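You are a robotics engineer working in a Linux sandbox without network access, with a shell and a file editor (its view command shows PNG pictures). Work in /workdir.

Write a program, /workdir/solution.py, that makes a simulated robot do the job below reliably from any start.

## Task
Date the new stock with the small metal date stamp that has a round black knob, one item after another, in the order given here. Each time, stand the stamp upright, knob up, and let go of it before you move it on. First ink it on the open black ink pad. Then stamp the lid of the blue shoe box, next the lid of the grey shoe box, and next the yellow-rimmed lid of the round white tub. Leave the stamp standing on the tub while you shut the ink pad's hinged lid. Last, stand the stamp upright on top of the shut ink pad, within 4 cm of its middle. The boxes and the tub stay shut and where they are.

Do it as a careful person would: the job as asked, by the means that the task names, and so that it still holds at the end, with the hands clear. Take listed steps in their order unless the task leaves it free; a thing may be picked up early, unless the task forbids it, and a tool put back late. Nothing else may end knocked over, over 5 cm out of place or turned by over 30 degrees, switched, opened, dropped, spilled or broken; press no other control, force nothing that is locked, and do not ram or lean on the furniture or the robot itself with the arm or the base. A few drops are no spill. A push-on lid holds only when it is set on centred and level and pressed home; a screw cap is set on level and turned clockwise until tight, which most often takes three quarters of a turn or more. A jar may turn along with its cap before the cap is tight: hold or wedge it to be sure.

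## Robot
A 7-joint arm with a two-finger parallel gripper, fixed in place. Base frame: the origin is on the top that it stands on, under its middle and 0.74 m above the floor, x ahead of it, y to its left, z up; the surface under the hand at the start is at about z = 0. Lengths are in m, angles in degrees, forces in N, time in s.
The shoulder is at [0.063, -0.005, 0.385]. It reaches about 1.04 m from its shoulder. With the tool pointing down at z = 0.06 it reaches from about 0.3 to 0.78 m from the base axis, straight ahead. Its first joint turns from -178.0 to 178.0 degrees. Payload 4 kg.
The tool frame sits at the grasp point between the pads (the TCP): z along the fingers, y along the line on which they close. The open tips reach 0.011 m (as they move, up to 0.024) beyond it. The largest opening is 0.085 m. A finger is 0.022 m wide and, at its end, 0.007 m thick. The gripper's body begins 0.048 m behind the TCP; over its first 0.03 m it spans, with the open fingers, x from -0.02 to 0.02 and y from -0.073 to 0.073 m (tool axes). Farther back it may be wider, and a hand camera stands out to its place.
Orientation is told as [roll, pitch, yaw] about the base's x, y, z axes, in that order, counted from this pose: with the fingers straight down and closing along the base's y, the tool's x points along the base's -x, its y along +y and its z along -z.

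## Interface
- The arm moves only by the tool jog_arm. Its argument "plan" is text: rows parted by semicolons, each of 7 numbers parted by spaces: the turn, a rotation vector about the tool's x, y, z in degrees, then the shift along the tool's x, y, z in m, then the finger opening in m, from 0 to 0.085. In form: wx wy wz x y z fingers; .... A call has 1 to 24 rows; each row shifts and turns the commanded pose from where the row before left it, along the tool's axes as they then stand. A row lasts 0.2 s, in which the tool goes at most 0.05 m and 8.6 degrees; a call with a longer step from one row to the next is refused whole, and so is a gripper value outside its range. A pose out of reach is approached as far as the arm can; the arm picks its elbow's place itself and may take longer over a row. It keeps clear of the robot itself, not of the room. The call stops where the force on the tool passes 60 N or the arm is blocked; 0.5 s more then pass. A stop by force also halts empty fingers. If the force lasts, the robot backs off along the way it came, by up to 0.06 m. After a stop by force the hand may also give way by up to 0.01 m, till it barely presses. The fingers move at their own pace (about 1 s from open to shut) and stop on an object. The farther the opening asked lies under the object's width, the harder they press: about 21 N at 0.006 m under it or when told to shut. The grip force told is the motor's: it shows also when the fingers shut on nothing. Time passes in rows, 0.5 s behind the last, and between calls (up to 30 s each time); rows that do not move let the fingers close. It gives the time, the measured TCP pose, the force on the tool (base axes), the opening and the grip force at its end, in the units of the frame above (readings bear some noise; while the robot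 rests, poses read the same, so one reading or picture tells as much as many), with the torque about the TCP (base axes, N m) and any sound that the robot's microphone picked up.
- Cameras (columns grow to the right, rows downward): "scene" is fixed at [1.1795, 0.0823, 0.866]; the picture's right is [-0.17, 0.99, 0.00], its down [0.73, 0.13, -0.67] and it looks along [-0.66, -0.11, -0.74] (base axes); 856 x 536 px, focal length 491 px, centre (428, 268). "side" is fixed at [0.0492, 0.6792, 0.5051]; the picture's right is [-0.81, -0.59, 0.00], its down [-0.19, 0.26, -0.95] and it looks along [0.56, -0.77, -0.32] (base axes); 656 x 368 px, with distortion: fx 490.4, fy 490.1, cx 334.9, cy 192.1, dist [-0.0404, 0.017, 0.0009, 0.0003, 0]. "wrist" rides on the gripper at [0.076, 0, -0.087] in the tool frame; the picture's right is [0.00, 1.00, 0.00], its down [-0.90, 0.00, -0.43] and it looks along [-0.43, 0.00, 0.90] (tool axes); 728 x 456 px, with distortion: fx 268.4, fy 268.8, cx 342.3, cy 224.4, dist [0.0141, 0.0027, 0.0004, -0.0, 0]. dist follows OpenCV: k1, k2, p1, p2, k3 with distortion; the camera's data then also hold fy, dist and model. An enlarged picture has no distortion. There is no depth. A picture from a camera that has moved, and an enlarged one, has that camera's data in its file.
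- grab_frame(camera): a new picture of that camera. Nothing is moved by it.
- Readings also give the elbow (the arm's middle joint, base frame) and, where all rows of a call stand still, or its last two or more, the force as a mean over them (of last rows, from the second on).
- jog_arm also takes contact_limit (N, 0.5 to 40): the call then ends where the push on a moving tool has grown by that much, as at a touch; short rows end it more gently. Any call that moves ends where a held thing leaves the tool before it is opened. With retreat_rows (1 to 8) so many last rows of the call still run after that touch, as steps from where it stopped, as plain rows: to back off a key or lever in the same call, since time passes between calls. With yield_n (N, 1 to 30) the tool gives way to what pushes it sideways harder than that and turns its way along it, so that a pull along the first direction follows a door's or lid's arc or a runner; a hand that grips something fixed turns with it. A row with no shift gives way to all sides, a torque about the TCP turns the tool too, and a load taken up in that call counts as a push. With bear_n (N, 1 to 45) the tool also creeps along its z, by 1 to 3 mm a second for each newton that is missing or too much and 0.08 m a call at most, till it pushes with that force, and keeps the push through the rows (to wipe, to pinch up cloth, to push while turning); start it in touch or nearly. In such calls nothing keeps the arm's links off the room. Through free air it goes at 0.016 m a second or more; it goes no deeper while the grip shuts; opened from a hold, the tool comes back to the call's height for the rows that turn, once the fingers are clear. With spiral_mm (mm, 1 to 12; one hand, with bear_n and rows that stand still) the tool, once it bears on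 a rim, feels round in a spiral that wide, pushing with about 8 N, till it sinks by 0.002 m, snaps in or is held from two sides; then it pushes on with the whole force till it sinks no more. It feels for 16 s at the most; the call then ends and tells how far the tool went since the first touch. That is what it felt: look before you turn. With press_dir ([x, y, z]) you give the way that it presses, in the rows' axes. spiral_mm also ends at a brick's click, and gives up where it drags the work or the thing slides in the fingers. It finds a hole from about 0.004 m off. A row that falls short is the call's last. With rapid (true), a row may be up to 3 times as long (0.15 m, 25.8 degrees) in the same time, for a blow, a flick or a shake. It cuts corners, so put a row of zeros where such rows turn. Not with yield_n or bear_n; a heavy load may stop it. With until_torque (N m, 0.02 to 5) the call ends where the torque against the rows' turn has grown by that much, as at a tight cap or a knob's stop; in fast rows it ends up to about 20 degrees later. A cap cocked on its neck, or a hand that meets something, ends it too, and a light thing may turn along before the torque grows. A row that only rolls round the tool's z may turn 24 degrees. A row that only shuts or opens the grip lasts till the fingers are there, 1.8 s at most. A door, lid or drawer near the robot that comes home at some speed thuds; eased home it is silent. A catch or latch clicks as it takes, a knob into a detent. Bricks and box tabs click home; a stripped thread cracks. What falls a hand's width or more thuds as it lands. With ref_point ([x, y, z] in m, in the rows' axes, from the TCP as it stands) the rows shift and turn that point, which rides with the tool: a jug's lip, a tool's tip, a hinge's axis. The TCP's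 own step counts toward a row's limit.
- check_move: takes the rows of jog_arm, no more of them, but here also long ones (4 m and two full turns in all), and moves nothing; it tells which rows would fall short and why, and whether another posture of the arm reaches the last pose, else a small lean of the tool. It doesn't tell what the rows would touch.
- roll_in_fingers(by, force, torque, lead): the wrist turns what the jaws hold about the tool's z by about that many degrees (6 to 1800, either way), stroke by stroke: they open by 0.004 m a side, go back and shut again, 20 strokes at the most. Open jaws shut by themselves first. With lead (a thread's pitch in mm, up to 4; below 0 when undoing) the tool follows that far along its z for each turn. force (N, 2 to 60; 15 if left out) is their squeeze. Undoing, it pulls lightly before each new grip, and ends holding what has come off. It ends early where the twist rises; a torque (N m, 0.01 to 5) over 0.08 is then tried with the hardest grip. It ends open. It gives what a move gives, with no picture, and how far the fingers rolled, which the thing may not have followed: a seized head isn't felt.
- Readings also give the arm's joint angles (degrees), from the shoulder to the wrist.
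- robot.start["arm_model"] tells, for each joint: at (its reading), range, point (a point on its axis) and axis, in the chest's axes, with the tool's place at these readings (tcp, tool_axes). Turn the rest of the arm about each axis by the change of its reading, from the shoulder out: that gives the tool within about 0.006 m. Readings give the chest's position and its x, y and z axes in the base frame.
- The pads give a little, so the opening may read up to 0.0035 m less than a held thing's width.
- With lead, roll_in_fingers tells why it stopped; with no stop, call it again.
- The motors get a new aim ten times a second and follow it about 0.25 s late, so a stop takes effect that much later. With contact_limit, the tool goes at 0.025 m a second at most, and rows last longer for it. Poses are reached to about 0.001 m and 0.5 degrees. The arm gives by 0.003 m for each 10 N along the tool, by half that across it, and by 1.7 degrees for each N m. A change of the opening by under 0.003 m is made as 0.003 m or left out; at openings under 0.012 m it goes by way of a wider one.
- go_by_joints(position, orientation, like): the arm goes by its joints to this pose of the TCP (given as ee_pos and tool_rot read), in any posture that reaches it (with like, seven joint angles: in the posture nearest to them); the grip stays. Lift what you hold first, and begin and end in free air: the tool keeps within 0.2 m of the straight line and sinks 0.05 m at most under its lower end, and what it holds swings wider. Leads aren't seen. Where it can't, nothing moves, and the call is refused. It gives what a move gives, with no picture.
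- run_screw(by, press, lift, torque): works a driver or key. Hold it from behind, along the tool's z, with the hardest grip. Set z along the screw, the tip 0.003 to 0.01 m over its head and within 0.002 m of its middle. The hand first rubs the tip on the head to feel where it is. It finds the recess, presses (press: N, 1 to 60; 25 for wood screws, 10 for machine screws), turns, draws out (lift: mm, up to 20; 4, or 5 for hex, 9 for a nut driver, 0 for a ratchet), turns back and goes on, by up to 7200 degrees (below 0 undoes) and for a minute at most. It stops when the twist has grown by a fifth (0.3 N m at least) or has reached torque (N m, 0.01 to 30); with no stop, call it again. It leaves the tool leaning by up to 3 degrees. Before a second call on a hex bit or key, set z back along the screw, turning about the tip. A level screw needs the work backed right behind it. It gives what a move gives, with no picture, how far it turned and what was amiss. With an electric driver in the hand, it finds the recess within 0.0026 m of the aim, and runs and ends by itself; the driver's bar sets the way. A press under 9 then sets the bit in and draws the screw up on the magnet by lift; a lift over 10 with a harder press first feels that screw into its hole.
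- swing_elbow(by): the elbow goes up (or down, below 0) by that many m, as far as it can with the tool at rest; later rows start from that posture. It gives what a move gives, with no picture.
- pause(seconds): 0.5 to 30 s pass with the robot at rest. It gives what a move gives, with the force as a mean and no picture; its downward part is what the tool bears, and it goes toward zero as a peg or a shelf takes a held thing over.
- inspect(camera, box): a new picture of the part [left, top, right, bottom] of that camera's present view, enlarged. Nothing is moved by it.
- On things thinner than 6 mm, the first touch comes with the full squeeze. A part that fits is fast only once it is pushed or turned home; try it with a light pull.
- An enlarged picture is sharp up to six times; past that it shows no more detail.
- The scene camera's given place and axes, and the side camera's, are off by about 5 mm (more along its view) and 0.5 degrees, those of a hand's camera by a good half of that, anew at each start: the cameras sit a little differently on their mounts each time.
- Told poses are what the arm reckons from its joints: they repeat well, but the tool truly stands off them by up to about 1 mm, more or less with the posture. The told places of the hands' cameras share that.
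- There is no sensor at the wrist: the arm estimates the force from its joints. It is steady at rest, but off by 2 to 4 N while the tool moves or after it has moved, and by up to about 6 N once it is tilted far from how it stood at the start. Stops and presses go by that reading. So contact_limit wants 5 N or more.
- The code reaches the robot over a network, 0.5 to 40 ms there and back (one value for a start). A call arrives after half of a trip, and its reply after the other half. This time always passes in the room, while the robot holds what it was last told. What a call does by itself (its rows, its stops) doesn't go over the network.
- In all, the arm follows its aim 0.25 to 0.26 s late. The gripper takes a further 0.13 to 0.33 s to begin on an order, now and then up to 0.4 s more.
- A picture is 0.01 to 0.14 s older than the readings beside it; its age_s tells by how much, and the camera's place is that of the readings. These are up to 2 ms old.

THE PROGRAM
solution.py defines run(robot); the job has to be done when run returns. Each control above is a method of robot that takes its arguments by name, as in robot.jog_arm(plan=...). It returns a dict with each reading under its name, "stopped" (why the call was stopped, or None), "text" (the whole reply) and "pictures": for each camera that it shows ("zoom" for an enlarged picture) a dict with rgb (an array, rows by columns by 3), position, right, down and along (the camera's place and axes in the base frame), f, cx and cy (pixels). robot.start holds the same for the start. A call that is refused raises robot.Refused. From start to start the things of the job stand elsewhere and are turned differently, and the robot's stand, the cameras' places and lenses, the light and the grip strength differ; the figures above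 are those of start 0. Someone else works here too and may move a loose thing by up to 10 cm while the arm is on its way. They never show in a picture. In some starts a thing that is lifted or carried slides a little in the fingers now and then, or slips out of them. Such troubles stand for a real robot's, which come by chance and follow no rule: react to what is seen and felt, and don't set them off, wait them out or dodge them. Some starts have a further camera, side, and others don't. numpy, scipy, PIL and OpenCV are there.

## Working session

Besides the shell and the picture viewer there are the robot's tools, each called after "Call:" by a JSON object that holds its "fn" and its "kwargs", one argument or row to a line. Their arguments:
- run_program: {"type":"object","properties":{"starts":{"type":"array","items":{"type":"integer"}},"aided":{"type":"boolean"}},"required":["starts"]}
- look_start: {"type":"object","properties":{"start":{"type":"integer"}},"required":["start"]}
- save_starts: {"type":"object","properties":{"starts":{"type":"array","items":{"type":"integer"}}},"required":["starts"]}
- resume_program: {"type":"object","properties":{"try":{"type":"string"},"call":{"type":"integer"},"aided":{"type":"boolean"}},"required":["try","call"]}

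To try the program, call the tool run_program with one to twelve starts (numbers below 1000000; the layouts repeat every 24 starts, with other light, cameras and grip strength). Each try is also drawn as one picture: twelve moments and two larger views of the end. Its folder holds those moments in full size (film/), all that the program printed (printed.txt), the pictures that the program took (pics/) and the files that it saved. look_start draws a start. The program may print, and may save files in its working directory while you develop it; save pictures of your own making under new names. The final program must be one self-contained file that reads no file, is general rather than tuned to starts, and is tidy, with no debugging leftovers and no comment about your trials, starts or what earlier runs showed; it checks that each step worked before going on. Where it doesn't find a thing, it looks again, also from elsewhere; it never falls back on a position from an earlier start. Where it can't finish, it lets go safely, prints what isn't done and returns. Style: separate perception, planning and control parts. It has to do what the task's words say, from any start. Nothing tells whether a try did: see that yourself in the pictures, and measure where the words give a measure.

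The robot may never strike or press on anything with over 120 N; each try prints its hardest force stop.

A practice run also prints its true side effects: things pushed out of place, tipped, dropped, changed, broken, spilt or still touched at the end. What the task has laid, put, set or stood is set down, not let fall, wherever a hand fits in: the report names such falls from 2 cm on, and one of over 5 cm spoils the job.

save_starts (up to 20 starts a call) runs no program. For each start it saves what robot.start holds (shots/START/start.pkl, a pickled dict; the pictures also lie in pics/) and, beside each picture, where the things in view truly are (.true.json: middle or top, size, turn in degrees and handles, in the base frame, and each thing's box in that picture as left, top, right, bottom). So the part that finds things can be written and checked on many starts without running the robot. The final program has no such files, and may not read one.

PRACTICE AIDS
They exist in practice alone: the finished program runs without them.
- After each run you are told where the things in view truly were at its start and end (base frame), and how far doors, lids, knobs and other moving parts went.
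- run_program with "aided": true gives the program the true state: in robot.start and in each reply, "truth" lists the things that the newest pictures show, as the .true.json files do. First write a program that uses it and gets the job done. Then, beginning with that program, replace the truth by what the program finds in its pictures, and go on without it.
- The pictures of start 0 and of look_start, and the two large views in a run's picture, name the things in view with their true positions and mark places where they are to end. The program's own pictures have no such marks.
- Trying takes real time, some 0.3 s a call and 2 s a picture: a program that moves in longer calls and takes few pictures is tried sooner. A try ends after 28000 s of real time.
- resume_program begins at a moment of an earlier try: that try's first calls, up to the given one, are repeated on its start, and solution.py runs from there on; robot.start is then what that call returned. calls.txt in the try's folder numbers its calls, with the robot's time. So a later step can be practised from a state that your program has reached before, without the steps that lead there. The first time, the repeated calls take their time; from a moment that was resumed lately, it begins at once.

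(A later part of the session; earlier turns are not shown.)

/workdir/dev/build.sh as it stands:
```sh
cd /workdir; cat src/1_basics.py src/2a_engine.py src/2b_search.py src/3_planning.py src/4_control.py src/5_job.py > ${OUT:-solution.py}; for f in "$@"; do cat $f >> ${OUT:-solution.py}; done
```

```bash
cd /workdir; export OMP_NUM_THREADS=1; (timeout 560 python3 dev/synth.py 0 12 4 full > /tmp/sy_a.txt 2>&1 &) ; timeout 560 python3 dev/synth.py 12 24 4 full > /tmp/sy_b.txt 2>&1; sleep 5; cat /tmp/sy_a.txt /tmp/sy_b.txt | cut -c1-260
```

```text
0 0 rP0.77 rT0.82 lidgap [186, 134, 85]  | L20 ok | L25 ok | L35 ok | L35 ok lid(63,10,-20)  | L25 ok 4s
0 1 rP0.42 rT0.80 lidgap [259, 310, 361]  | L-15 ok | L25 ok | L35 ok | L35 ok lid(1,-10,0)  | L20 ok 5s
0 2 rP0.52 rT0.94 lidgap [12, 58, 103]  | L-10 ok | L25 ok | L35 ok | L50 ok lid(-61,0,0)  | L50 ok 5s
0 3 rP0.51 rT0.87 lidgap [90, 109, 133]  | L-10 ok | L25 ok | L35 ok | L35 ok lid(81,10,0)  | L35 ok 5s
1 0 rP0.68 rT0.81 lidgap [80, 131, 141]  | L0 ok | L25 ok | L30 ok | L25 ok lid(-12,20,0)  | L25 ok 5s
1 1 rP0.58 rT0.73 lidgap [121, 101, 99]  | L-10 ok | L25 ok | L25 ok | L25 ok lid(46,0,0)  | L15 ok 5s
1 2 rP0.73 rT0.90 lidgap [40, 81, 122]  | L10 ok | L25 ok | L25 ok | L45 ok lid(-4,10,0)  | L40 ok 5s
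1 3 rP0.74 rT0.88 lidgap [66, 120, 174]  | L25 ok | L25 ok | L35 ok | L40 ok lid(0,10,0)  | L40 ok 5s
2 0 rP0.44 rT0.74 lidgap [176, 217, 257]  | L-25 ok | L15 ok | L30 ok | L30 ok lid(24,0,0)  | L15 ok 6s
2 1 rP0.61 rT0.76 lidgap [248, 294, 342]  | L50 ok | L45 ok | L20 ok | L20 ok lid(40,60,0)  | L55 ok 6s
2 2 rP0.74 rT0.92 lidgap [155, 118, 63]  | L30 ok | L20 ok | L20 ok | L50 ok lid(-47,20,0)  | L50 ok 5s
2 3 rP0.53 rT0.63 lidgap [237, 183, 130]  | L50 ok | L55 ok | L20 ok | L20 ok lid(59,20,20)  | L55 ok 5s
3 0 rP0.66 rT0.66 lidgap [93, 50, 8]  | L-15 ok | L15 ok | L25 ok | L25 ok lid(-66,10,0)  | L5 ok 6s
3 1 rP0.63 rT0.88 lidgap [267, 218, 171]  | L-15 ok | L15 ok | L25 ok | L40 ok lid(-79,10,0)  | L40 ok 5s
3 2 rP0.60 rT0.66 lidgap [191, 139, 89]  | L5 ok | L15 ok | L25 ok | L25 ok lid(8,0,0)  | L5 ok 7s
3 3 rP0.48 rT0.74 lidgap [130, 130, 145]  | L0 ok | L15 ok | L25 ok | L25 ok lid(0,0,0)  | L15 ok 6s
4 0 rP0.44 rT0.78 lidgap [216, 270, 323]  | L-20 ok | L25 ok | L25 ok | L20 ok lid(-25,0,0)  | L20 ok 5s
4 1 rP0.49 rT0.63 lidgap [149, 100, 46]  | L-10 ok | L25 ok | L25 ok | L15 ok lid(-81,10,0)  | L5 ok 8s
4 2 rP0.43 rT0.75 lidgap [225, 200, 179]  | L-15 ok | L25 ok | L25 ok | L20 ok lid(16,-10,0)  | L15 ok 5s
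4 3 rP0.40 rT0.65 lidgap [114, 112, 93]  | L-10 ok | L25 ok | L25 ok | L20 ok lid(31,0,0)  | L5 ok 6s
5 0 rP0.77 rT0.85 lidgap [127, 85, 53]  | L15 ok | L50 ok | L50 ok | L30 ok lid(54,10,-20)  | L30 ok 3s
5 1 rP0.72 rT0.82 lidgap [84, 92, 91]  | L10 ok | L50 ok | L50 ok | L40 ok lid(27,10,0)  | L25 ok 5s
5 2 rP0.60 rT0.92 lidgap [21, 73, 126]  | L0 ok | L40 ok | L45 ok | L50 ok lid(-16,10,0)  | L50 ok 5s
5 3 rP0.70 rT0.89 lidgap [43, 57, 80]  | L5 ok | L50 ok | L50 ok | L45 ok lid(67,0,0)  | L40 ok 4s
6 0 rP0.57 rT0.92 lidgap [34, 85, 136]  | L25 ok | L30 ok | L25 ok | L45 ok lid(1,0,0)  | L45 ok 6s
6 1 rP0.71 rT0.95 lidgap [112, 144, 151]  | L10 ok | L25 ok | L25 ok | L55 ok lid(-67,10,0)  | L55 ok 5s
6 2 rP0.53 rT0.85 lidgap [274, 225, 179]  | L5 ok | L30 ok | L25 ok | L40 ok lid(0,0,0)  | L30 ok 5s
6 3 rP0.68 rT0.88 lidgap [186, 241, 287]  | L-15 ok | L20 ok | L25 ok | L40 ok lid(46,10,0)  | L40 ok 5s
7 0 rP0.62 rT0.71 lidgap [222, 275, 329]  | L-5 ok | L-10 ok | L-20 ok | L20 ok lid(-89,10,0)  | L10 ok 6s
7 1 rP0.52 rT0.64 lidgap [106, 130, 150]  | L-15 ok | L-10 ok | L-20 ok | L-20 ok lid(-24,10,0)  | L5 ok 7s
7 2 rP0.60 rT0.60 lidgap [159, 208, 258]  | L-10 ok | L-10 ok | L-20 ok | L-20 ok lid(1,0,0)  | L5 ok 6s
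7 3 rP0.41 rT0.47 lidgap [49, 101, 156]  | L-5 ok | L-15 ok | L-20 ok | L-20 ok lid(-22,0,0)  | L5 ok 9s
8 0 rP0.67 rT0.75 lidgap [168, 114, 61]  | L-20 ok | L25 ok | L25 ok | L15 ok lid(8,10,0)  | L15 ok 5s
8 1 rP0.55 rT0.92 lidgap [314, 282, 253]  | L50 ok | L25 ok | L25 ok | L45 ok lid(-24,-10,0)  | L45 ok 4s
8 2 rP0.51 rT0.69 lidgap [95, 70, 67]  | L40 ok | L25 ok | L25 ok | L15 ok lid(-15,0,0)  | L5 ok 6s
8 3 rP0.72 rT0.90 lidgap [39, 92, 146]  | L-15 ok | L25 ok | L25 ok | L40 ok lid(11,10,0)  | L45 ok 5s
9 0 rP0.62 rT0.89 lidgap [128, 174, 143]  | L-15 ok | L20 ok | L15 ok | L45 ok lid(-43,0,0)  | L40 ok 5s
9 1 rP0.50 rT0.86 lidgap [223, 273, 323]  | L-15 ok | L20 ok | L15 ok | L40 ok lid(48,10,0)  | L35 ok 5s
9 2 rP0.56 rT0.93 lidgap [154, 171, 194]  | L-20 ok | L20 ok | L15 ok | L55 ok lid(47,10,0)  | L50 ok 5s
9 3 rP0.63 rT0.68 lidgap [149, 203, 258]  | L-25 ok | L25 ok | L15 ok | L5 ok lid(43,20,0)  | L20 ok 6s
10 0 rP0.43 rT0.55 lidgap [15, 63, 68]  | L0 ok | L0 ok | L-15 ok | L-15 ok lid(-34,0,0)  | L5 ok 9s
10 1 rP0.45 rT0.64 lidgap [94, 66, 48]  | L-40 ok | L0 ok | L-15 ok | L-15 ok lid(4,0,0)  | L5 ok 8s
10 2 rP0.41 rT0.55 lidgap [171, 134, 101]  | L0 ok | L0 ok | L-15 ok | L-15 ok lid(-24,-10,0)  | L5 ok 10s
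10 3 rP0.42 rT0.50 lidgap [182, 148, 107]  | L10 ok | L0 ok | L-15 ok | L-15 ok lid(-31,-10,0)  | L5 ok 10s
11 0 rP0.63 rT0.99 lidgap [84, 64, 66]  | L0 ok | L30 ok | L35 ok | L65 ok lid(-72,0,0)  | L65 ok 5s
11 1 rP0.73 rT0.97 lidgap [51, 106, 161]  | L10 ok | L30 ok | L35 ok | L60 ok lid(0,20,0)  | L60 ok 5s
12 0 rP0.59 rT0.81 lidgap [34, 89, 144]  | L0 ok | L30 ok | L30 ok | L25 ok lid(12,10,0)  | L25 ok 7s
12 1 rP0.58 rT0.77 lidgap [115, 89, 82]  | L-20 ok | L30 ok | L30 ok | L20 ok lid(43,0,0)  | L20 ok 6s
12 2 rP0.78 rT0.92 lidgap [107, 159, 147]  | L15 ok | L30 ok | L40 ok | L45 ok lid(-12,20,0)  | L45 ok 5s
12 3 rP0.58 rT0.80 lidgap [35, 89, 144]  | L-15 ok | L30 ok | L40 ok | L25 ok lid(23,10,0)  | L25 ok 7s
13 0 rP0.50 rT0.88 lidgap [398, 361, 306]  | L25 ok | L35 ok | L35 ok | L40 ok lid(13,-20,0)  | L40 ok 5s
13 1 rP0.60 rT0.71 lidgap [132, 153, 119]  | L-10 ok | L35 ok | L35 ok | L35 ok lid(-68,10,0)  | L10 ok 8s
13 2 rP0.57 rT0.83 lidgap [267, 284, 278]  | L-15 ok | L35 ok | L45 ok | L30 ok lid(-47,10,0)  | L30 ok 5s
13 3 rP0.61 rT0.93 lidgap [233, 264, 242]  | L0 ok | L30 ok | L35 ok | L50 ok lid(21,0,0)  | L50 ok 5s
14 0 rP0.55 rT0.90 lidgap [227, 178, 132]  | L0 ok | L20 ok | L20 ok | L45 ok lid(16,-10,0)  | L45 ok 6s
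14 1 rP0.62 rT0.93 lidgap [347, 378, 365]  | L-25 ok | L20 ok | L20 ok | L50 ok lid(-68,10,0)  | L50 ok 5s
14 2 rP0.60 rT0.85 lidgap [102, 151, 203]  | L40 ok | L20 ok | L20 ok | L30 ok lid(0,20,0)  | L30 ok 6s
14 3 rP0.68 rT0.80 lidgap [176, 225, 276]  | L0 ok | L20 ok | L20 ok | L20 ok lid(11,10,0)  | L25 ok 5s
15 0 rP0.54 rT0.73 lidgap [317, 262, 208]  | L-30 ok | L40 ok | L20 ok | L20 ok lid(30,0,20)  | L40 ok 5s
15 1 rP0.72 rT0.94 lidgap [160, 174, 176]  | L60 ok | L20 ok | L25 ok | L50 ok lid(57,20,0)  | L55 ok 4s
15 2 rP0.75 rT0.77 lidgap [105, 116, 61]  | L30 ok | L20 ok | L25 ok | L20 ok lid(-9,20,0)  | L20 ok 5s
15 3 rP0.55 rT0.76 lidgap [187, 145, 103]  | L35 ok | L20 ok | L20 ok | L25 ok lid(10,-10,0)  | L20 ok 7s
16 0 rP0.51 rT0.77 lidgap [10, 12, 14]  | L5 ok | L35 ok | L40 ok | L25 ok rim(-92,60,0) lid(95,-30,0)  | L20 ok 6s
16 1 rP0.70 rT0.86 lidgap [120, 95, 86]  | L-15 ok | L35 ok | L40 ok | L35 ok lid(34,20,0)  | L35 ok 4s
16 2 rP0.57 rT0.80 lidgap [30, 42, 66]  | L0 ok | L30 ok | L35 ok | L25 ok lid(-81,0,0)  | L25 ok 6s
16 3 rP0.54 rT0.89 lidgap [44, 99, 154]  | L-20 ok | L30 ok | L35 ok | L40 ok lid(0,10,0)  | L40 ok 5s
17 0 rP0.54 rT0.74 lidgap [242, 191, 142]  | L-10 ok | L20 ok | L20 ok | L20 ok lid(0,-10,0)  | L20 ok 5s
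17 1 rP0.51 rT0.83 lidgap [299, 247, 197]  | L-15 ok | L20 ok | L20 ok | L25 ok lid(24,-10,0)  | L30 ok 5s
17 2 rP0.55 rT0.90 lidgap [341, 288, 234]  | L5 ok | L20 ok | L20 ok | L45 ok lid(-16,-10,0)  | L45 ok 5s
17 3 rP0.65 rT0.73 lidgap [158, 186, 222]  | L0 ok | L20 ok | L25 ok | L20 ok lid(-13,10,0)  | L10 ok 6s
18 0 rP0.55 rT0.87 lidgap [144, 153, 155]  | L-15 ok | L20 ok | L30 ok | L40 ok lid(80,10,0)  | L35 ok 5s
18 1 rP0.56 rT0.76 lidgap [106, 76, 23]  | L30 ok | L25 ok | L30 ok | L30 ok lid(-8,0,0)  | L15 ok 6s
18 2 rP0.41 rT0.79 lidgap [123, 177, 230]  | L-20 ok | L20 ok | L30 ok | L30 ok lid(-24,-10,0)  | L25 ok 5s
18 3 rP0.76 rT0.68 lidgap [60, 64, 69]  | L30 ok | L25 ok | L30 ok | L30 ok lid(87,0,-20)  | L15 ok 4s
19 0 rP0.45 rT0.77 lidgap [423, 399, 359]  | L-25 ok | L35 ok | L20 ok | L15 ok lid(-24,-30,0)  | L30 ok 5s
19 1 rP0.55 rT0.92 lidgap [59, 78, 117]  | L-15 ok | L20 ok | L25 ok | L45 ok lid(-42,0,0)  | L45 ok 6s
19 2 rP0.60 rT0.73 lidgap [123, 176, 230]  | L35 ok | L20 ok | L20 ok | L15 ok lid(35,10,0)  | L10 ok 6s
19 3 rP0.73 rT0.72 lidgap [97, 147, 198]  | L-15 ok | L20 ok | L20 ok | L15 ok lid(33,10,0)  | L10 ok 5s
20 0 rP0.41 rT0.86 lidgap [251, 200, 150]  | L55 ok | L35 ok | L35 ok | L35 ok lid(-23,-10,0)  | L35 ok 5s
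20 1 rP0.80 rT0.70 lidgap [104, 81, 58]  | L30 ok | L35 ok | L40 ok | L35 ok lid(-54,10,20)  | L20 ok 4s
20 2 rP0.73 rT0.94 lidgap [101, 136, 167]  | L10 ok | L35 ok | L40 ok | L50 ok lid(-45,10,0)  | L50 ok 4s
20 3 rP0.67 rT0.81 lidgap [188, 133, 79]  | L-5 ok | L35 ok | L40 ok | L35 ok lid(-33,10,0)  | L25 ok 5s
21 0 rP0.56 rT0.63 lidgap [202, 224, 209]  | L5 ok | L-15 ok | L-20 ok | L-15 ok lid(60,-10,0)  | L5 ok 7s
21 1 rP0.57 rT0.68 lidgap [164, 171, 179]  | L-15 ok | L-15 ok | L-20 ok | L-20 ok lid(-24,10,0)  | L5 ok 7s
21 2 rP0.67 rT0.74 lidgap [366, 312, 257]  | L5 ok | L-5 ok | L-20 ok | L-20 ok lid(51,20,0)  | L15 stand L5 ok 7s
21 3 rP0.70 rT0.47 lidgap [343, 387, 430]  | L5 ok | L-15 stand L-15 ok | L-20 ok | L-15 ok lid(-34,20,0)  | L5 stand L5 ok 10s
22 0 rP0.51 rT0.88 lidgap [278, 229, 181]  | L-15 ok | L35 ok | L40 ok | L40 ok lid(-34,-10,0)  | L35 ok 5s
22 1 rP0.65 rT0.74 lidgap [162, 109, 56]  | L5 ok | L35 ok | L35 ok | L25 ok lid(-8,10,0)  | L15 ok 5s
22 2 rP0.45 rT0.77 lidgap [241, 295, 348]  | L-20 ok | L30 ok | L35 ok | L35 ok lid(-25,0,0)  | L15 ok 5s
22 3 rP0.61 rT0.77 lidgap [211, 187, 174]  | L-20 ok | L35 ok | L35 ok | L30 ok lid(36,0,0)  | L20 ok 5s
23 0 rP0.64 rT0.67 lidgap [92, 127, 131]  | L-15 ok | L25 ok | L25 ok | L20 ok lid(-36,0,0)  | L0 ok 6s
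23 1 rP0.56 rT0.74 lidgap [180, 185, 203]  | L-30 ok | L25 ok | L25 ok | L15 ok lid(18,0,0)  | L20 ok 6s
23 2 rP0.77 rT0.93 lidgap [156, 196, 238]  | L20 ok | L25 ok | L25 ok | L50 ok lid(11,20,0)  | L50 ok 5s
23 3 rP0.64 rT0.90 lidgap [236, 182, 129]  | L15 ok | L25 ok | L25 ok | L45 ok lid(-17,0,0)  | L40 ok 5s
```

```bash
cd /workdir; tail -2 /tmp/sy_a.txt; bash dev/build.sh; wc -l solution.py; tail -5 solution.py
```

```text
11 2 rP0.65 rT0.85 lidgap [122, 82, 54]  | L5 ok | L30 ok | L35 ok | L35 ok lid(17,10,0)  | L30 ok 6s
11 3 rP0.43 rT0.74 lidgap [296, 243, 190]  | L-20 ok | L30 ok | L35 ok | L25 ok lid(33,-10,0)  | L10 ok 6s
2106 solution.py
            steps.pop(0)
    except Exception as reason:
        print(f"Not done: {', '.join(name for name, _ in steps)} ({reason}).")
    with suppress(Setback, robot.Refused):
        job.withdraw()
```

Call:
{"fn": "run_program", "kwargs": {
  "starts": [44,45,46,71,48,49,50,51,52,53]
}}

```text
start 44: the program ran to its end; ended at 244 s after 159 calls; force stops 0; side effects: none; picture: runs/027_start44/film.png
truly, at the start (base frame, m): date stamp middle [0.343, 0.009, 0.041], turned -84.0 degrees; ink pad middle [0.622, 0.055, 0.007], turned 13.0 degrees; box lid middle [0.875, -0.27, 0.102], turned 180.0 degrees; box lid middle [0.455, -0.27, 0.102], turned 180.0 degrees; lid middle [0.837, 0.017, 0.106], turned 122.0 degrees; ink pad lid middle [0.61, 0.108, 0.04], turned to 110.1 degrees (shut 0.0, open 180.0); shoe box middle [0.455, -0.27, 0.058], turned 180.0 degrees; soda crystals tub middle [0.837, 0.017, 0.054], turned 122.0 degrees
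truly, at the end (base frame, m): date stamp middle [0.622, 0.054, 0.056], turned -141.0 degrees; ink pad middle [0.622, 0.055, 0.007], turned 13.0 degrees; box lid middle [0.875, -0.27, 0.102], turned 180.0 degrees; box lid middle [0.455, -0.27, 0.102], turned 180.0 degrees; lid middle [0.837, 0.017, 0.106], turned 122.0 degrees; ink pad lid middle [0.622, 0.055, 0.014], turned to -0.0 degrees (shut 0.0, open 180.0); soda crystals tub middle [0.837, 0.017, 0.054], turned 122.0 degrees; shoe box middle [0.455, -0.27, 0.058], turned 180.0 degrees
truly, parts that move: ink pad lid turns from 0 (shut) to 180 (open) degrees: 110.1 at the start, -0 to 110.1 on the way, -0 at the end

start 45: the program ran to its end; ended at 191 s after 130 calls; force stops 0; side effects: none; picture: runs/027_start45/film.png
truly, at the start (base frame, m): date stamp middle [0.422, 0.406, 0.041], turned -155.0 degrees; ink pad middle [0.473, 0.092, 0.007], turned 132.0 degrees; box lid middle [0.278, -0.17, 0.102], turned 90.0 degrees; box lid middle [0.278, 0.25, 0.102], turned 90.0 degrees; lid middle [0.495, -0.218, 0.106], turned 16.0 degrees; ink pad lid middle [0.433, 0.055, 0.04], turned to 110.1 degrees (shut 0.0, open 180.0); shoe box middle [0.278, 0.25, 0.058], turned 90.0 degrees
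truly, at the end (base frame, m): date stamp middle [0.474, 0.093, 0.056], turned 71.0 degrees; ink pad middle [0.473, 0.092, 0.007], turned 132.0 degrees; box lid middle [0.278, -0.17, 0.102], turned 90.0 degrees; box lid middle [0.278, 0.25, 0.102], turned 90.0 degrees; lid middle [0.495, -0.218, 0.106], turned 16.0 degrees; ink pad lid middle [0.473, 0.092, 0.014], turned to -0.0 degrees (shut 0.0, open 180.0); shoe box middle [0.278, 0.25, 0.058], turned 90.0 degrees; soda crystals tub middle [0.495, -0.218, 0.054], turned 16.0 degrees; shoe box middle [0.278, -0.17, 0.058], turned 90.0 degrees
truly, parts that move: ink pad lid turns from 0 (shut) to 180 (open) degrees: 110.1 at the start, -0 to 110.1 on the way, -0 at the end

start 46: the program ran to its end; ended at 208 s after 141 calls; force stops 0; side effects: none; picture: runs/027_start46/film.png
truly, at the start (base frame, m): date stamp middle [0.308, -0.053, 0.041], turned -144.0 degrees; ink pad middle [0.525, 0.11, 0.007], turned -149.0 degrees; box lid middle [0.87, -0.294, 0.102], turned 180.0 degrees; box lid middle [0.45, -0.294, 0.102], turned 180.0 degrees; lid middle [0.797, 0.03, 0.106], turned 121.0 degrees; ink pad lid middle [0.553, 0.063, 0.04], turned to 110.1 degrees (shut 0.0, open 180.0); soda crystals tub middle [0.797, 0.03, 0.054], turned 121.0 degrees
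truly, at the end (base frame, m): date stamp middle [0.526, 0.11, 0.056], turned -170.0 degrees; ink pad middle [0.525, 0.11, 0.007], turned -149.0 degrees; box lid middle [0.87, -0.294, 0.102], turned 180.0 degrees; box lid middle [0.45, -0.294, 0.102], turned 180.0 degrees; lid middle [0.797, 0.03, 0.106], turned 121.0 degrees; ink pad lid middle [0.525, 0.11, 0.014], turned to -0.0 degrees (shut 0.0, open 180.0); soda crystals tub middle [0.797, 0.03, 0.054], turned 121.0 degrees
truly, parts that move: ink pad lid turns from 0 (shut) to 180 (open) degrees: 110.1 at the start, -0 to 110.1 on the way, -0 at the end

start 71: the program ran to its end; ended at 216 s after 135 calls; force stops 0; side effects: none; picture: runs/027_start71/film.png
truly, at the start (base frame, m): date stamp middle [0.329, 0.176, 0.041], turned -8.0 degrees; ink pad middle [0.59, 0.54, 0.007], turned -152.0 degrees; box lid middle [0.769, 0.387, 0.102], turned -135.0 degrees; box lid middle [0.472, 0.09, 0.102], turned -135.0 degrees; lid middle [0.71, 0.711, 0.106], turned 13.0 degrees; ink pad lid middle [0.615, 0.492, 0.04], turned to 110.1 degrees (shut 0.0, open 180.0); shoe box middle [0.472, 0.09, 0.058], turned -135.0 degrees
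truly, at the end (base frame, m): date stamp middle [0.588, 0.54, 0.056], turned 55.0 degrees; ink pad middle [0.59, 0.541, 0.007], turned -152.0 degrees; box lid middle [0.769, 0.387, 0.102], turned -135.0 degrees; box lid middle [0.472, 0.09, 0.102], turned -135.0 degrees; lid middle [0.71, 0.711, 0.106], turned 13.0 degrees; ink pad lid middle [0.59, 0.541, 0.014], turned to -0.0 degrees (shut 0.0, open 180.0); shoe box middle [0.769, 0.387, 0.058], turned -135.0 degrees; soda crystals tub middle [0.71, 0.711, 0.054], turned 13.0 degrees; shoe box middle [0.472, 0.09, 0.058], turned -135.0 degrees
truly, parts that move: ink pad lid turns from 0 (shut) to 180 (open) degrees: 110.1 at the start, -0 to 110.2 on the way, -0 at the end

start 48: the program ran to its end; ended at 222 s after 144 calls; force stops 0; side effects: none; picture: runs/027_start48/film.png
truly, at the start (base frame, m): date stamp middle [0.336, -0.033, 0.041], turned 72.0 degrees; ink pad middle [0.565, 0.048, 0.007], turned -113.0 degrees; box lid middle [0.82, -0.303, 0.102], turned 180.0 degrees; box lid middle [0.4, -0.303, 0.102], turned 180.0 degrees; lid middle [0.792, 0.167, 0.106], turned 119.0 degrees; ink pad lid middle [0.615, 0.027, 0.04], turned to 110.1 degrees (shut 0.0, open 180.0); shoe box middle [0.4, -0.303, 0.058], turned 180.0 degrees; trail shoe middle [0.031, -0.288, 0.278], turned -89.0 degrees; green-striped trainer middle [0.032, -0.281, 0.447], turned -90.0 degrees; mesh trainer middle [0.021, -0.288, 0.101], turned -89.0 degrees; knit trainer middle [0.022, -0.295, 0.623], turned -88.0 degrees; trail shoe middle [-0.081, -0.29, 0.277], turned -91.0 degrees; green-striped trainer middle [-0.081, -0.28, 0.446], turned -91.0 degrees
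truly, at the end (base frame, m): date stamp middle [0.564, 0.048, 0.056], turned 99.0 degrees; ink pad middle [0.565, 0.048, 0.007], turned -113.0 degrees; box lid middle [0.82, -0.303, 0.102], turned 180.0 degrees; box lid middle [0.4, -0.303, 0.102], turned 180.0 degrees; lid middle [0.792, 0.167, 0.106], turned 119.0 degrees; ink pad lid middle [0.565, 0.048, 0.014], turned to -0.0 degrees (shut 0.0, open 180.0); soda crystals tub middle [0.792, 0.167, 0.054], turned 119.0 degrees; shoe box middle [0.4, -0.303, 0.058], turned 180.0 degrees
truly, parts that move: ink pad lid turns from 0 (shut) to 180 (open) degrees: 110.1 at the start, -0 to 110.1 on the way, -0 at the end

start 49: the program ran to its end; ended at 194 s after 129 calls; force stops 0; side effects: none; picture: runs/027_start49/film.png
truly, at the start (base frame, m): date stamp middle [0.367, -0.021, 0.041], turned 172.0 degrees; ink pad middle [0.459, 0.209, 0.007], turned 116.0 degrees; box lid middle [0.82, -0.277, 0.102], turned 180.0 degrees; box lid middle [0.4, -0.277, 0.102], turned 180.0 degrees; lid middle [0.677, -0.047, 0.106], turned 155.0 degrees; ink pad lid middle [0.41, 0.185, 0.04], turned to 110.1 degrees (shut 0.0, open 180.0); shoe box middle [0.4, -0.277, 0.058], turned 180.0 degrees; soda crystals tub middle [0.677, -0.047, 0.054], turned 155.0 degrees
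truly, at the end (base frame, m): date stamp middle [0.459, 0.209, 0.056], turned 163.0 degrees; ink pad middle [0.459, 0.209, 0.007], turned 116.0 degrees; box lid middle [0.82, -0.277, 0.102], turned 180.0 degrees; box lid middle [0.4, -0.277, 0.102], turned 180.0 degrees; lid middle [0.677, -0.047, 0.106], turned 155.0 degrees; ink pad lid middle [0.459, 0.209, 0.014], turned to -0.0 degrees (shut 0.0, open 180.0); soda crystals tub middle [0.677, -0.047, 0.054], turned 155.0 degrees
truly, parts that move: ink pad lid turns from 0 (shut) to 180 (open) degrees: 110.1 at the start, -0 to 110.1 on the way, -0 at the end

start 50: the program ran to its end; ended at 426 s after 250 calls; force stops 0; side effects: none; picture: runs/027_start50/film.png
truly, at the start (base frame, m): date stamp middle [0.411, 0.31, 0.041], turned -179.0 degrees; ink pad middle [0.438, 0.469, 0.007], turned -167.0 degrees; box lid middle [0.729, 0.418, 0.102], turned -135.0 degrees; box lid middle [0.432, 0.121, 0.102], turned -135.0 degrees; lid middle [0.702, 0.678, 0.106], turned -57.0 degrees; ink pad lid middle [0.45, 0.416, 0.04], turned to 110.1 degrees (shut 0.0, open 180.0)
truly, at the end (base frame, m): date stamp middle [0.437, 0.47, 0.056], turned 31.0 degrees; ink pad middle [0.438, 0.469, 0.007], turned -167.0 degrees; box lid middle [0.729, 0.418, 0.102], turned -135.0 degrees; box lid middle [0.433, 0.121, 0.102], turned -135.0 degrees; lid middle [0.702, 0.678, 0.106], turned -57.0 degrees; ink pad lid middle [0.438, 0.469, 0.014], turned to -0.0 degrees (shut 0.0, open 180.0); shoe box middle [0.433, 0.121, 0.058], turned -135.0 degrees; shoe box middle [0.729, 0.418, 0.058], turned -135.0 degrees; soda crystals tub middle [0.702, 0.678, 0.054], turned -57.0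 degrees
truly, parts that move: ink pad lid turns from 0 (shut) to 180 (open) degrees: 110.1 at the start, -0 to 110.2 on the way, -0 at the end

start 51: the program ran to its end; ended at 201 s after 132 calls; force stops 0; side effects: none; picture: runs/027_start51/film.png
truly, at the start (base frame, m): date stamp middle [0.344, 0.186, 0.041], turned 44.0 degrees; ink pad middle [0.454, -0.007, 0.007], turned -152.0 degrees; box lid middle [0.77, -0.271, 0.102], turned 180.0 degrees; box lid middle [0.35, -0.271, 0.102], turned 180.0 degrees; lid middle [0.874, 0.107, 0.106], turned -64.0 degrees; ink pad lid middle [0.479, -0.055, 0.04], turned to 110.1 degrees (shut 0.0, open 180.0); shoe box middle [0.35, -0.271, 0.058], turned 180.0 degrees; shoe box middle [0.77, -0.271, 0.058], turned 180.0 degrees
truly, at the end (base frame, m): date stamp middle [0.454, -0.007, 0.056], turned -67.0 degrees; ink pad middle [0.454, -0.007, 0.007], turned -152.0 degrees; box lid middle [0.77, -0.271, 0.102], turned 180.0 degrees; box lid middle [0.35, -0.271, 0.102], turned 180.0 degrees; lid middle [0.874, 0.107, 0.106], turned -64.0 degrees; ink pad lid middle [0.454, -0.007, 0.014], turned to -0.0 degrees (shut 0.0, open 180.0); shoe box middle [0.35, -0.271, 0.058], turned 180.0 degrees
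truly, parts that move: ink pad lid turns from 0 (shut) to 180 (open) degrees: 110.1 at the start, -0 to 110.1 on the way, -0 at the end

start 52: the program ran to its end; ended at 209 s after 135 calls; force stops 0; side effects: none; picture: runs/027_start52/film.png
truly, at the start (base frame, m): date stamp middle [0.331, 0.026, 0.041], turned 80.0 degrees; ink pad middle [0.663, 0.068, 0.007], turned 23.0 degrees; box lid middle [0.82, -0.291, 0.102], turned 180.0 degrees; box lid middle [0.4, -0.291, 0.102], turned 180.0 degrees; lid middle [0.958, -0.027, 0.106], turned 14.0 degrees; ink pad lid middle [0.641, 0.118, 0.04], turned to 110.1 degrees (shut 0.0, open 180.0); shoe box middle [0.4, -0.291, 0.058], turned 180.0 degrees; trail shoe middle [0.031, -0.338, 0.278], turned -89.0 degrees; green-striped trainer middle [0.032, -0.331, 0.447], turned -90.0 degrees; mesh trainer middle [0.021, -0.338, 0.101], turned -89.0 degrees; trail shoe middle [-0.081, -0.34, 0.277], turned -91.0 degrees; shoelace middle [0.053, -0.318, 0.631]; green-striped trainer middle [-0.081, -0.33, 0.446], turned -91.0 degrees; knit trainer middle [0.021, -0.345, 0.623], turned -88.0 degrees
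truly, at the end (base frame, m): date stamp middle [0.662, 0.068, 0.056], turned 61.0 degrees; ink pad middle [0.663, 0.068, 0.007], turned 23.0 degrees; box lid middle [0.82, -0.291, 0.102], turned 180.0 degrees; box lid middle [0.4, -0.291, 0.102], turned 180.0 degrees; lid middle [0.958, -0.027, 0.106], turned 14.0 degrees; ink pad lid middle [0.663, 0.068, 0.014], turned to -0.0 degrees (shut 0.0, open 180.0); soda crystals tub middle [0.958, -0.027, 0.054], turned 14.0 degrees; shoe box middle [0.4, -0.291, 0.058], turned 180.0 degrees; shoe box middle [0.82, -0.291, 0.058], turned 180.0 degrees
truly, parts that move: ink pad lid turns from 0 (shut) to 180 (open) degrees: 110.1 at the start, -0 to 110.1 on the way, -0 at the end

start 53: the program ran to its end; ended at 259 s after 156 calls; force stops 0; side effects: none; picture: runs/027_start53/film.png
truly, at the start (base frame, m): date stamp middle [0.346, 0.077, 0.041], turned -125.0 degrees; ink pad middle [0.846, 0.073, 0.007], turned 26.0 degrees; box lid middle [0.97, -0.22, 0.102], turned 180.0 degrees; box lid middle [0.55, -0.22, 0.102], turned 180.0 degrees; lid middle [1.053, 0.021, 0.106], turned -178.0 degrees; ink pad lid middle [0.822, 0.122, 0.04], turned to 110.1 degrees (shut 0.0, open 180.0)
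truly, at the end (base frame, m): date stamp middle [0.848, 0.07, 0.056], turned 14.0 degrees; ink pad middle [0.846, 0.073, 0.007], turned 26.0 degrees; box lid middle [0.97, -0.22, 0.102], turned 180.0 degrees; box lid middle [0.55, -0.22, 0.102], turned 180.0 degrees; lid middle [1.053, 0.021, 0.106], turned -178.0 degrees; ink pad lid middle [0.846, 0.073, 0.014], turned to -0.0 degrees (shut 0.0, open 180.0); soda crystals tub middle [1.053, 0.021, 0.054], turned -178.0 degrees; shoe box middle [0.55, -0.22, 0.058], turned 180.0 degrees; shoe box middle [0.97, -0.22, 0.058], turned 180.0 degrees
truly, parts that move: ink pad lid turns from 0 (shut) to 180 (open) degrees: 110.1 at the start, -0 to 110.1 on the way, -0 at the end
```

View /workdir/runs/027_start50/film.png

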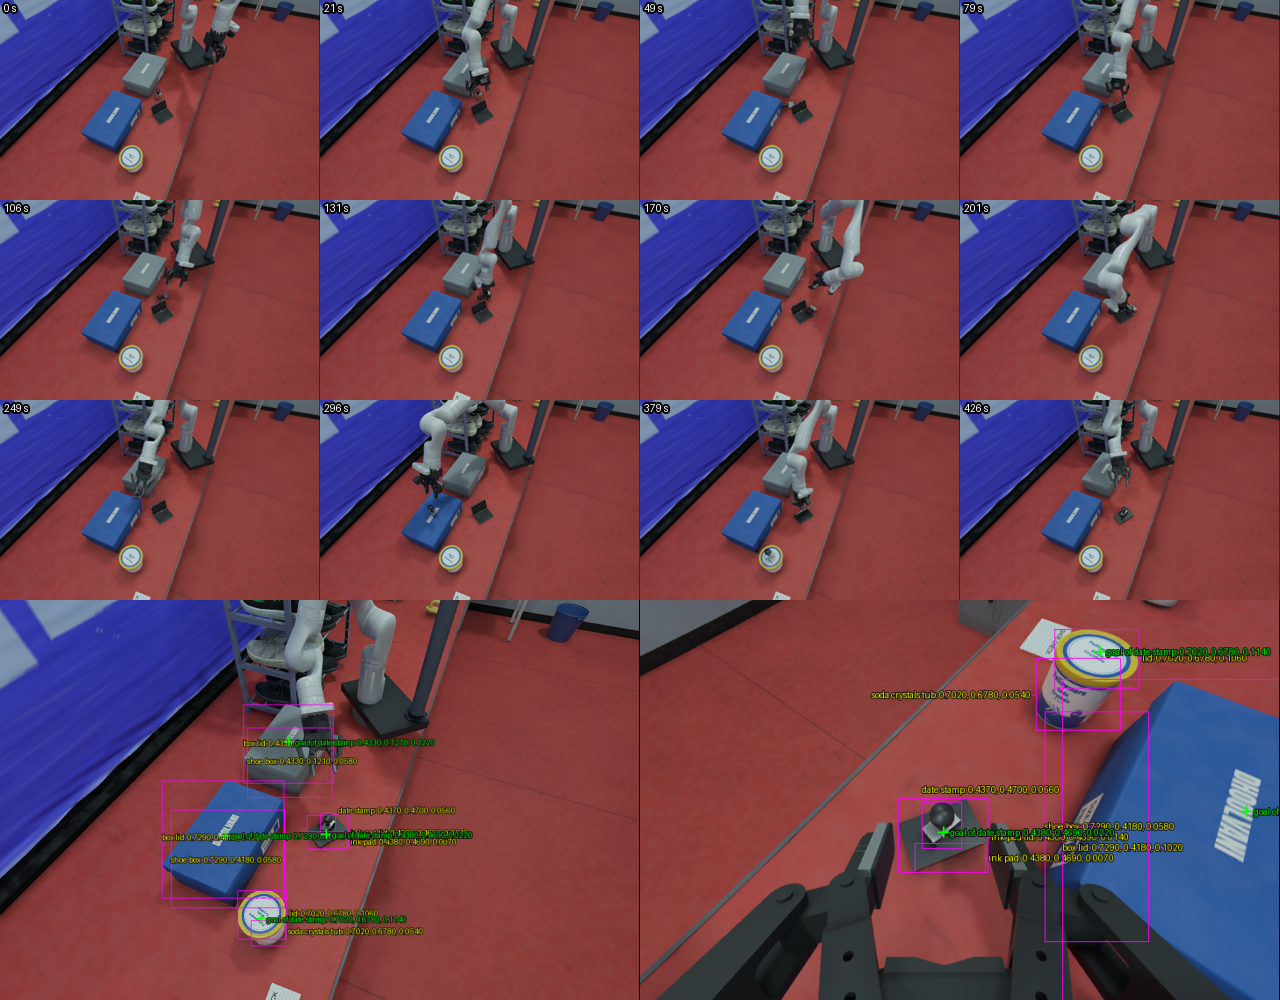

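```bash
cd /workdir; cat dev/contact.py; ls runs/027_start50 runs/027_start50/pics | head -120; cat runs/027_start*/printed.txt; head -30 runs/027_start50/calls.txt | cut -c1-200
```

```text
import sys,glob,cv2,numpy as np
run,a,b,pat=sys.argv[1],int(sys.argv[2]),int(sys.argv[3]),sys.argv[4]
fs=[f for f in sorted(glob.glob(f'runs/{run}/pics/*{pat}*.png')+glob.glob(f'runs/{run}/pics/*{pat}*.jpg')) if a<=int(f.split('/')[-1][:3])<=b]
ims=[]
for f in fs:
    im=cv2.imread(f); s=200/max(im.shape[:2]); im=cv2.resize(im,None,fx=s,fy=s,interpolation=cv2.INTER_AREA); t=np.zeros((200,200,3),np.uint8); t[:im.shape[0],:im.shape[1]]=im
    cv2.putText(t,f.split('/')[-1][:-4],(3,14),0,.45,(0,255,255)); ims.append(t)
while len(ims)%7: ims.append(0*ims[0])
cv2.imwrite('dev/s.png',np.vstack([np.hstack(ims[i:i+7]) for i in range(0,len(ims),7)]))
runs/027_start50:
calls.txt
film
film.png
pics
printed.txt
solution.py

runs/027_start50/pics:
000_scene.json
000_scene.png
000_side.json
000_side.png
000_wrist.json
000_wrist.png
004_wrist.json
004_wrist.png
005_scene.json
005_scene.png
006_side.json
006_side.png
007_wrist.json
007_wrist.png
011_zoom.json
011_zoom.png
012_zoom.json
012_zoom.png
013_scene.json
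013_scene.png
018_zoom.json
018_zoom.png
019_scene.json
019_scene.png
021_zoom.json
021_zoom.png
035_wrist.json
035_wrist.png
036_scene.json
036_scene.png
037_side.json
037_side.png
041_zoom.json
041_zoom.png
042_scene.json
042_scene.png
050_zoom.json
050_zoom.png
065_wrist.json
065_wrist.png
066_scene.json
066_scene.png
067_side.json
067_side.png
069_zoom.json
069_zoom.png
070_scene.json
070_scene.png
075_zoom.json
075_zoom.png
093_zoom.json
093_zoom.png
094_wrist.json
094_wrist.png
095_scene.json
095_scene.png
099_zoom.json
099_zoom.png
116_wrist.json
116_wrist.png
117_scene.json
117_scene.png
118_side.json
118_side.png
122_zoom.json
122_zoom.png
123_scene.json
123_scene.png
131_zoom.json
131_zoom.png
145_zoom.json
145_zoom.png
146_wrist.json
146_wrist.png
147_zoom.json
147_zoom.png
152_wrist.json
152_wrist.png
153_scene.json
153_scene.png
154_side.json
154_side.png
157_zoom.json
157_zoom.png
167_zoom.json
167_zoom.png
168_wrist.json
168_wrist.png
169_scene.json
169_scene.png
175_zoom.json
175_zoom.png
186_wrist.json
186_wrist.png
194_zoom.json
194_zoom.png
195_wrist.json
195_wrist.png
196_scene.json
196_scene.png
198_zoom.json
198_zoom.png
208_wrist.json
208_wrist.png
215_zoom.json
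215_zoom.png
216_wrist.json
216_wrist.png
217_scene.json
217_scene.png
220_zoom.json
1 10.2 s go_by_joints
2 13.5 s go_by_joints
3 13.5 s grab_frame
4 13.6 s grab_frame
5 13.7 s grab_frame
6 13.8 s grab_frame
7 16.7 s go_by_joints
8 19.5 s go_by_joints
9 19.5 s inspect
10 20.1 s inspect
11 20.7 s grab_frame
12 22.2 s jog_arm
13 25.4 s go_by_joints
14 26.9 s go_by_joints
15 27.0 s inspect
16 27.7 s grab_frame
17 30.4 s go_by_joints
18 30.4 s inspect
19 32.6 s jog_arm
20 35.0 s jog_arm
21 36.3 s jog_arm
22 38.2 s jog_arm
23 39.7 s go_by_joints
24 41.4 s jog_arm
25 43.4 s pause
26 44.7 s jog_arm
27 46.1 s jog_arm
28 48.5 s go_by_joints
29 48.5 s grab_frame
30 48.8 s grab_frame
```

```bash
cd /workdir; cat > dev/releases.py <<'E'
import sys,glob,cv2,numpy as np,os
rows=[];S=130
for d in sorted(sum([glob.glob(f'runs/{a}*') for a in sys.argv[1:]],[])):
    fs={int(os.path.basename(f)[:3]):f for f in glob.glob(d+'/pics/*.png') if not os.path.basename(f).startswith('000')}
    ims=[]
    for n in sorted(fs):
        if 'zoom' in fs[n] and 'wrist' in fs.get(n+1,''):
            im=cv2.imread(fs[n]); s=S/max(im.shape[:2]); im=cv2.resize(im,None,fx=s,fy=s,interpolation=cv2.INTER_AREA); t=np.zeros((S,S,3),np.uint8); t[:im.shape[0],:im.shape[1]]=im
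            cv2.putText(t,d.split('start')[-1]+':%d'%n,(3,12),0,.4,(0,255,255)); ims.append(t)
    rows.append(ims)
W=max(map(len,rows)); cv2.imwrite('dev/s.png',np.vstack([np.hstack(r+[np.zeros((S,S,3),np.uint8)]*(W-len(r))) for r in rows]))
E
python3 dev/releases.py 027; for d in runs/027*; do echo $d $(grep -c pause $d/calls.txt); done
```

```text
runs/027_start44 0
runs/027_start45 0
runs/027_start46 0
runs/027_start48 0
runs/027_start49 0
runs/027_start50 2
runs/027_start51 0
runs/027_start52 0
runs/027_start53 3
runs/027_start71 0
```

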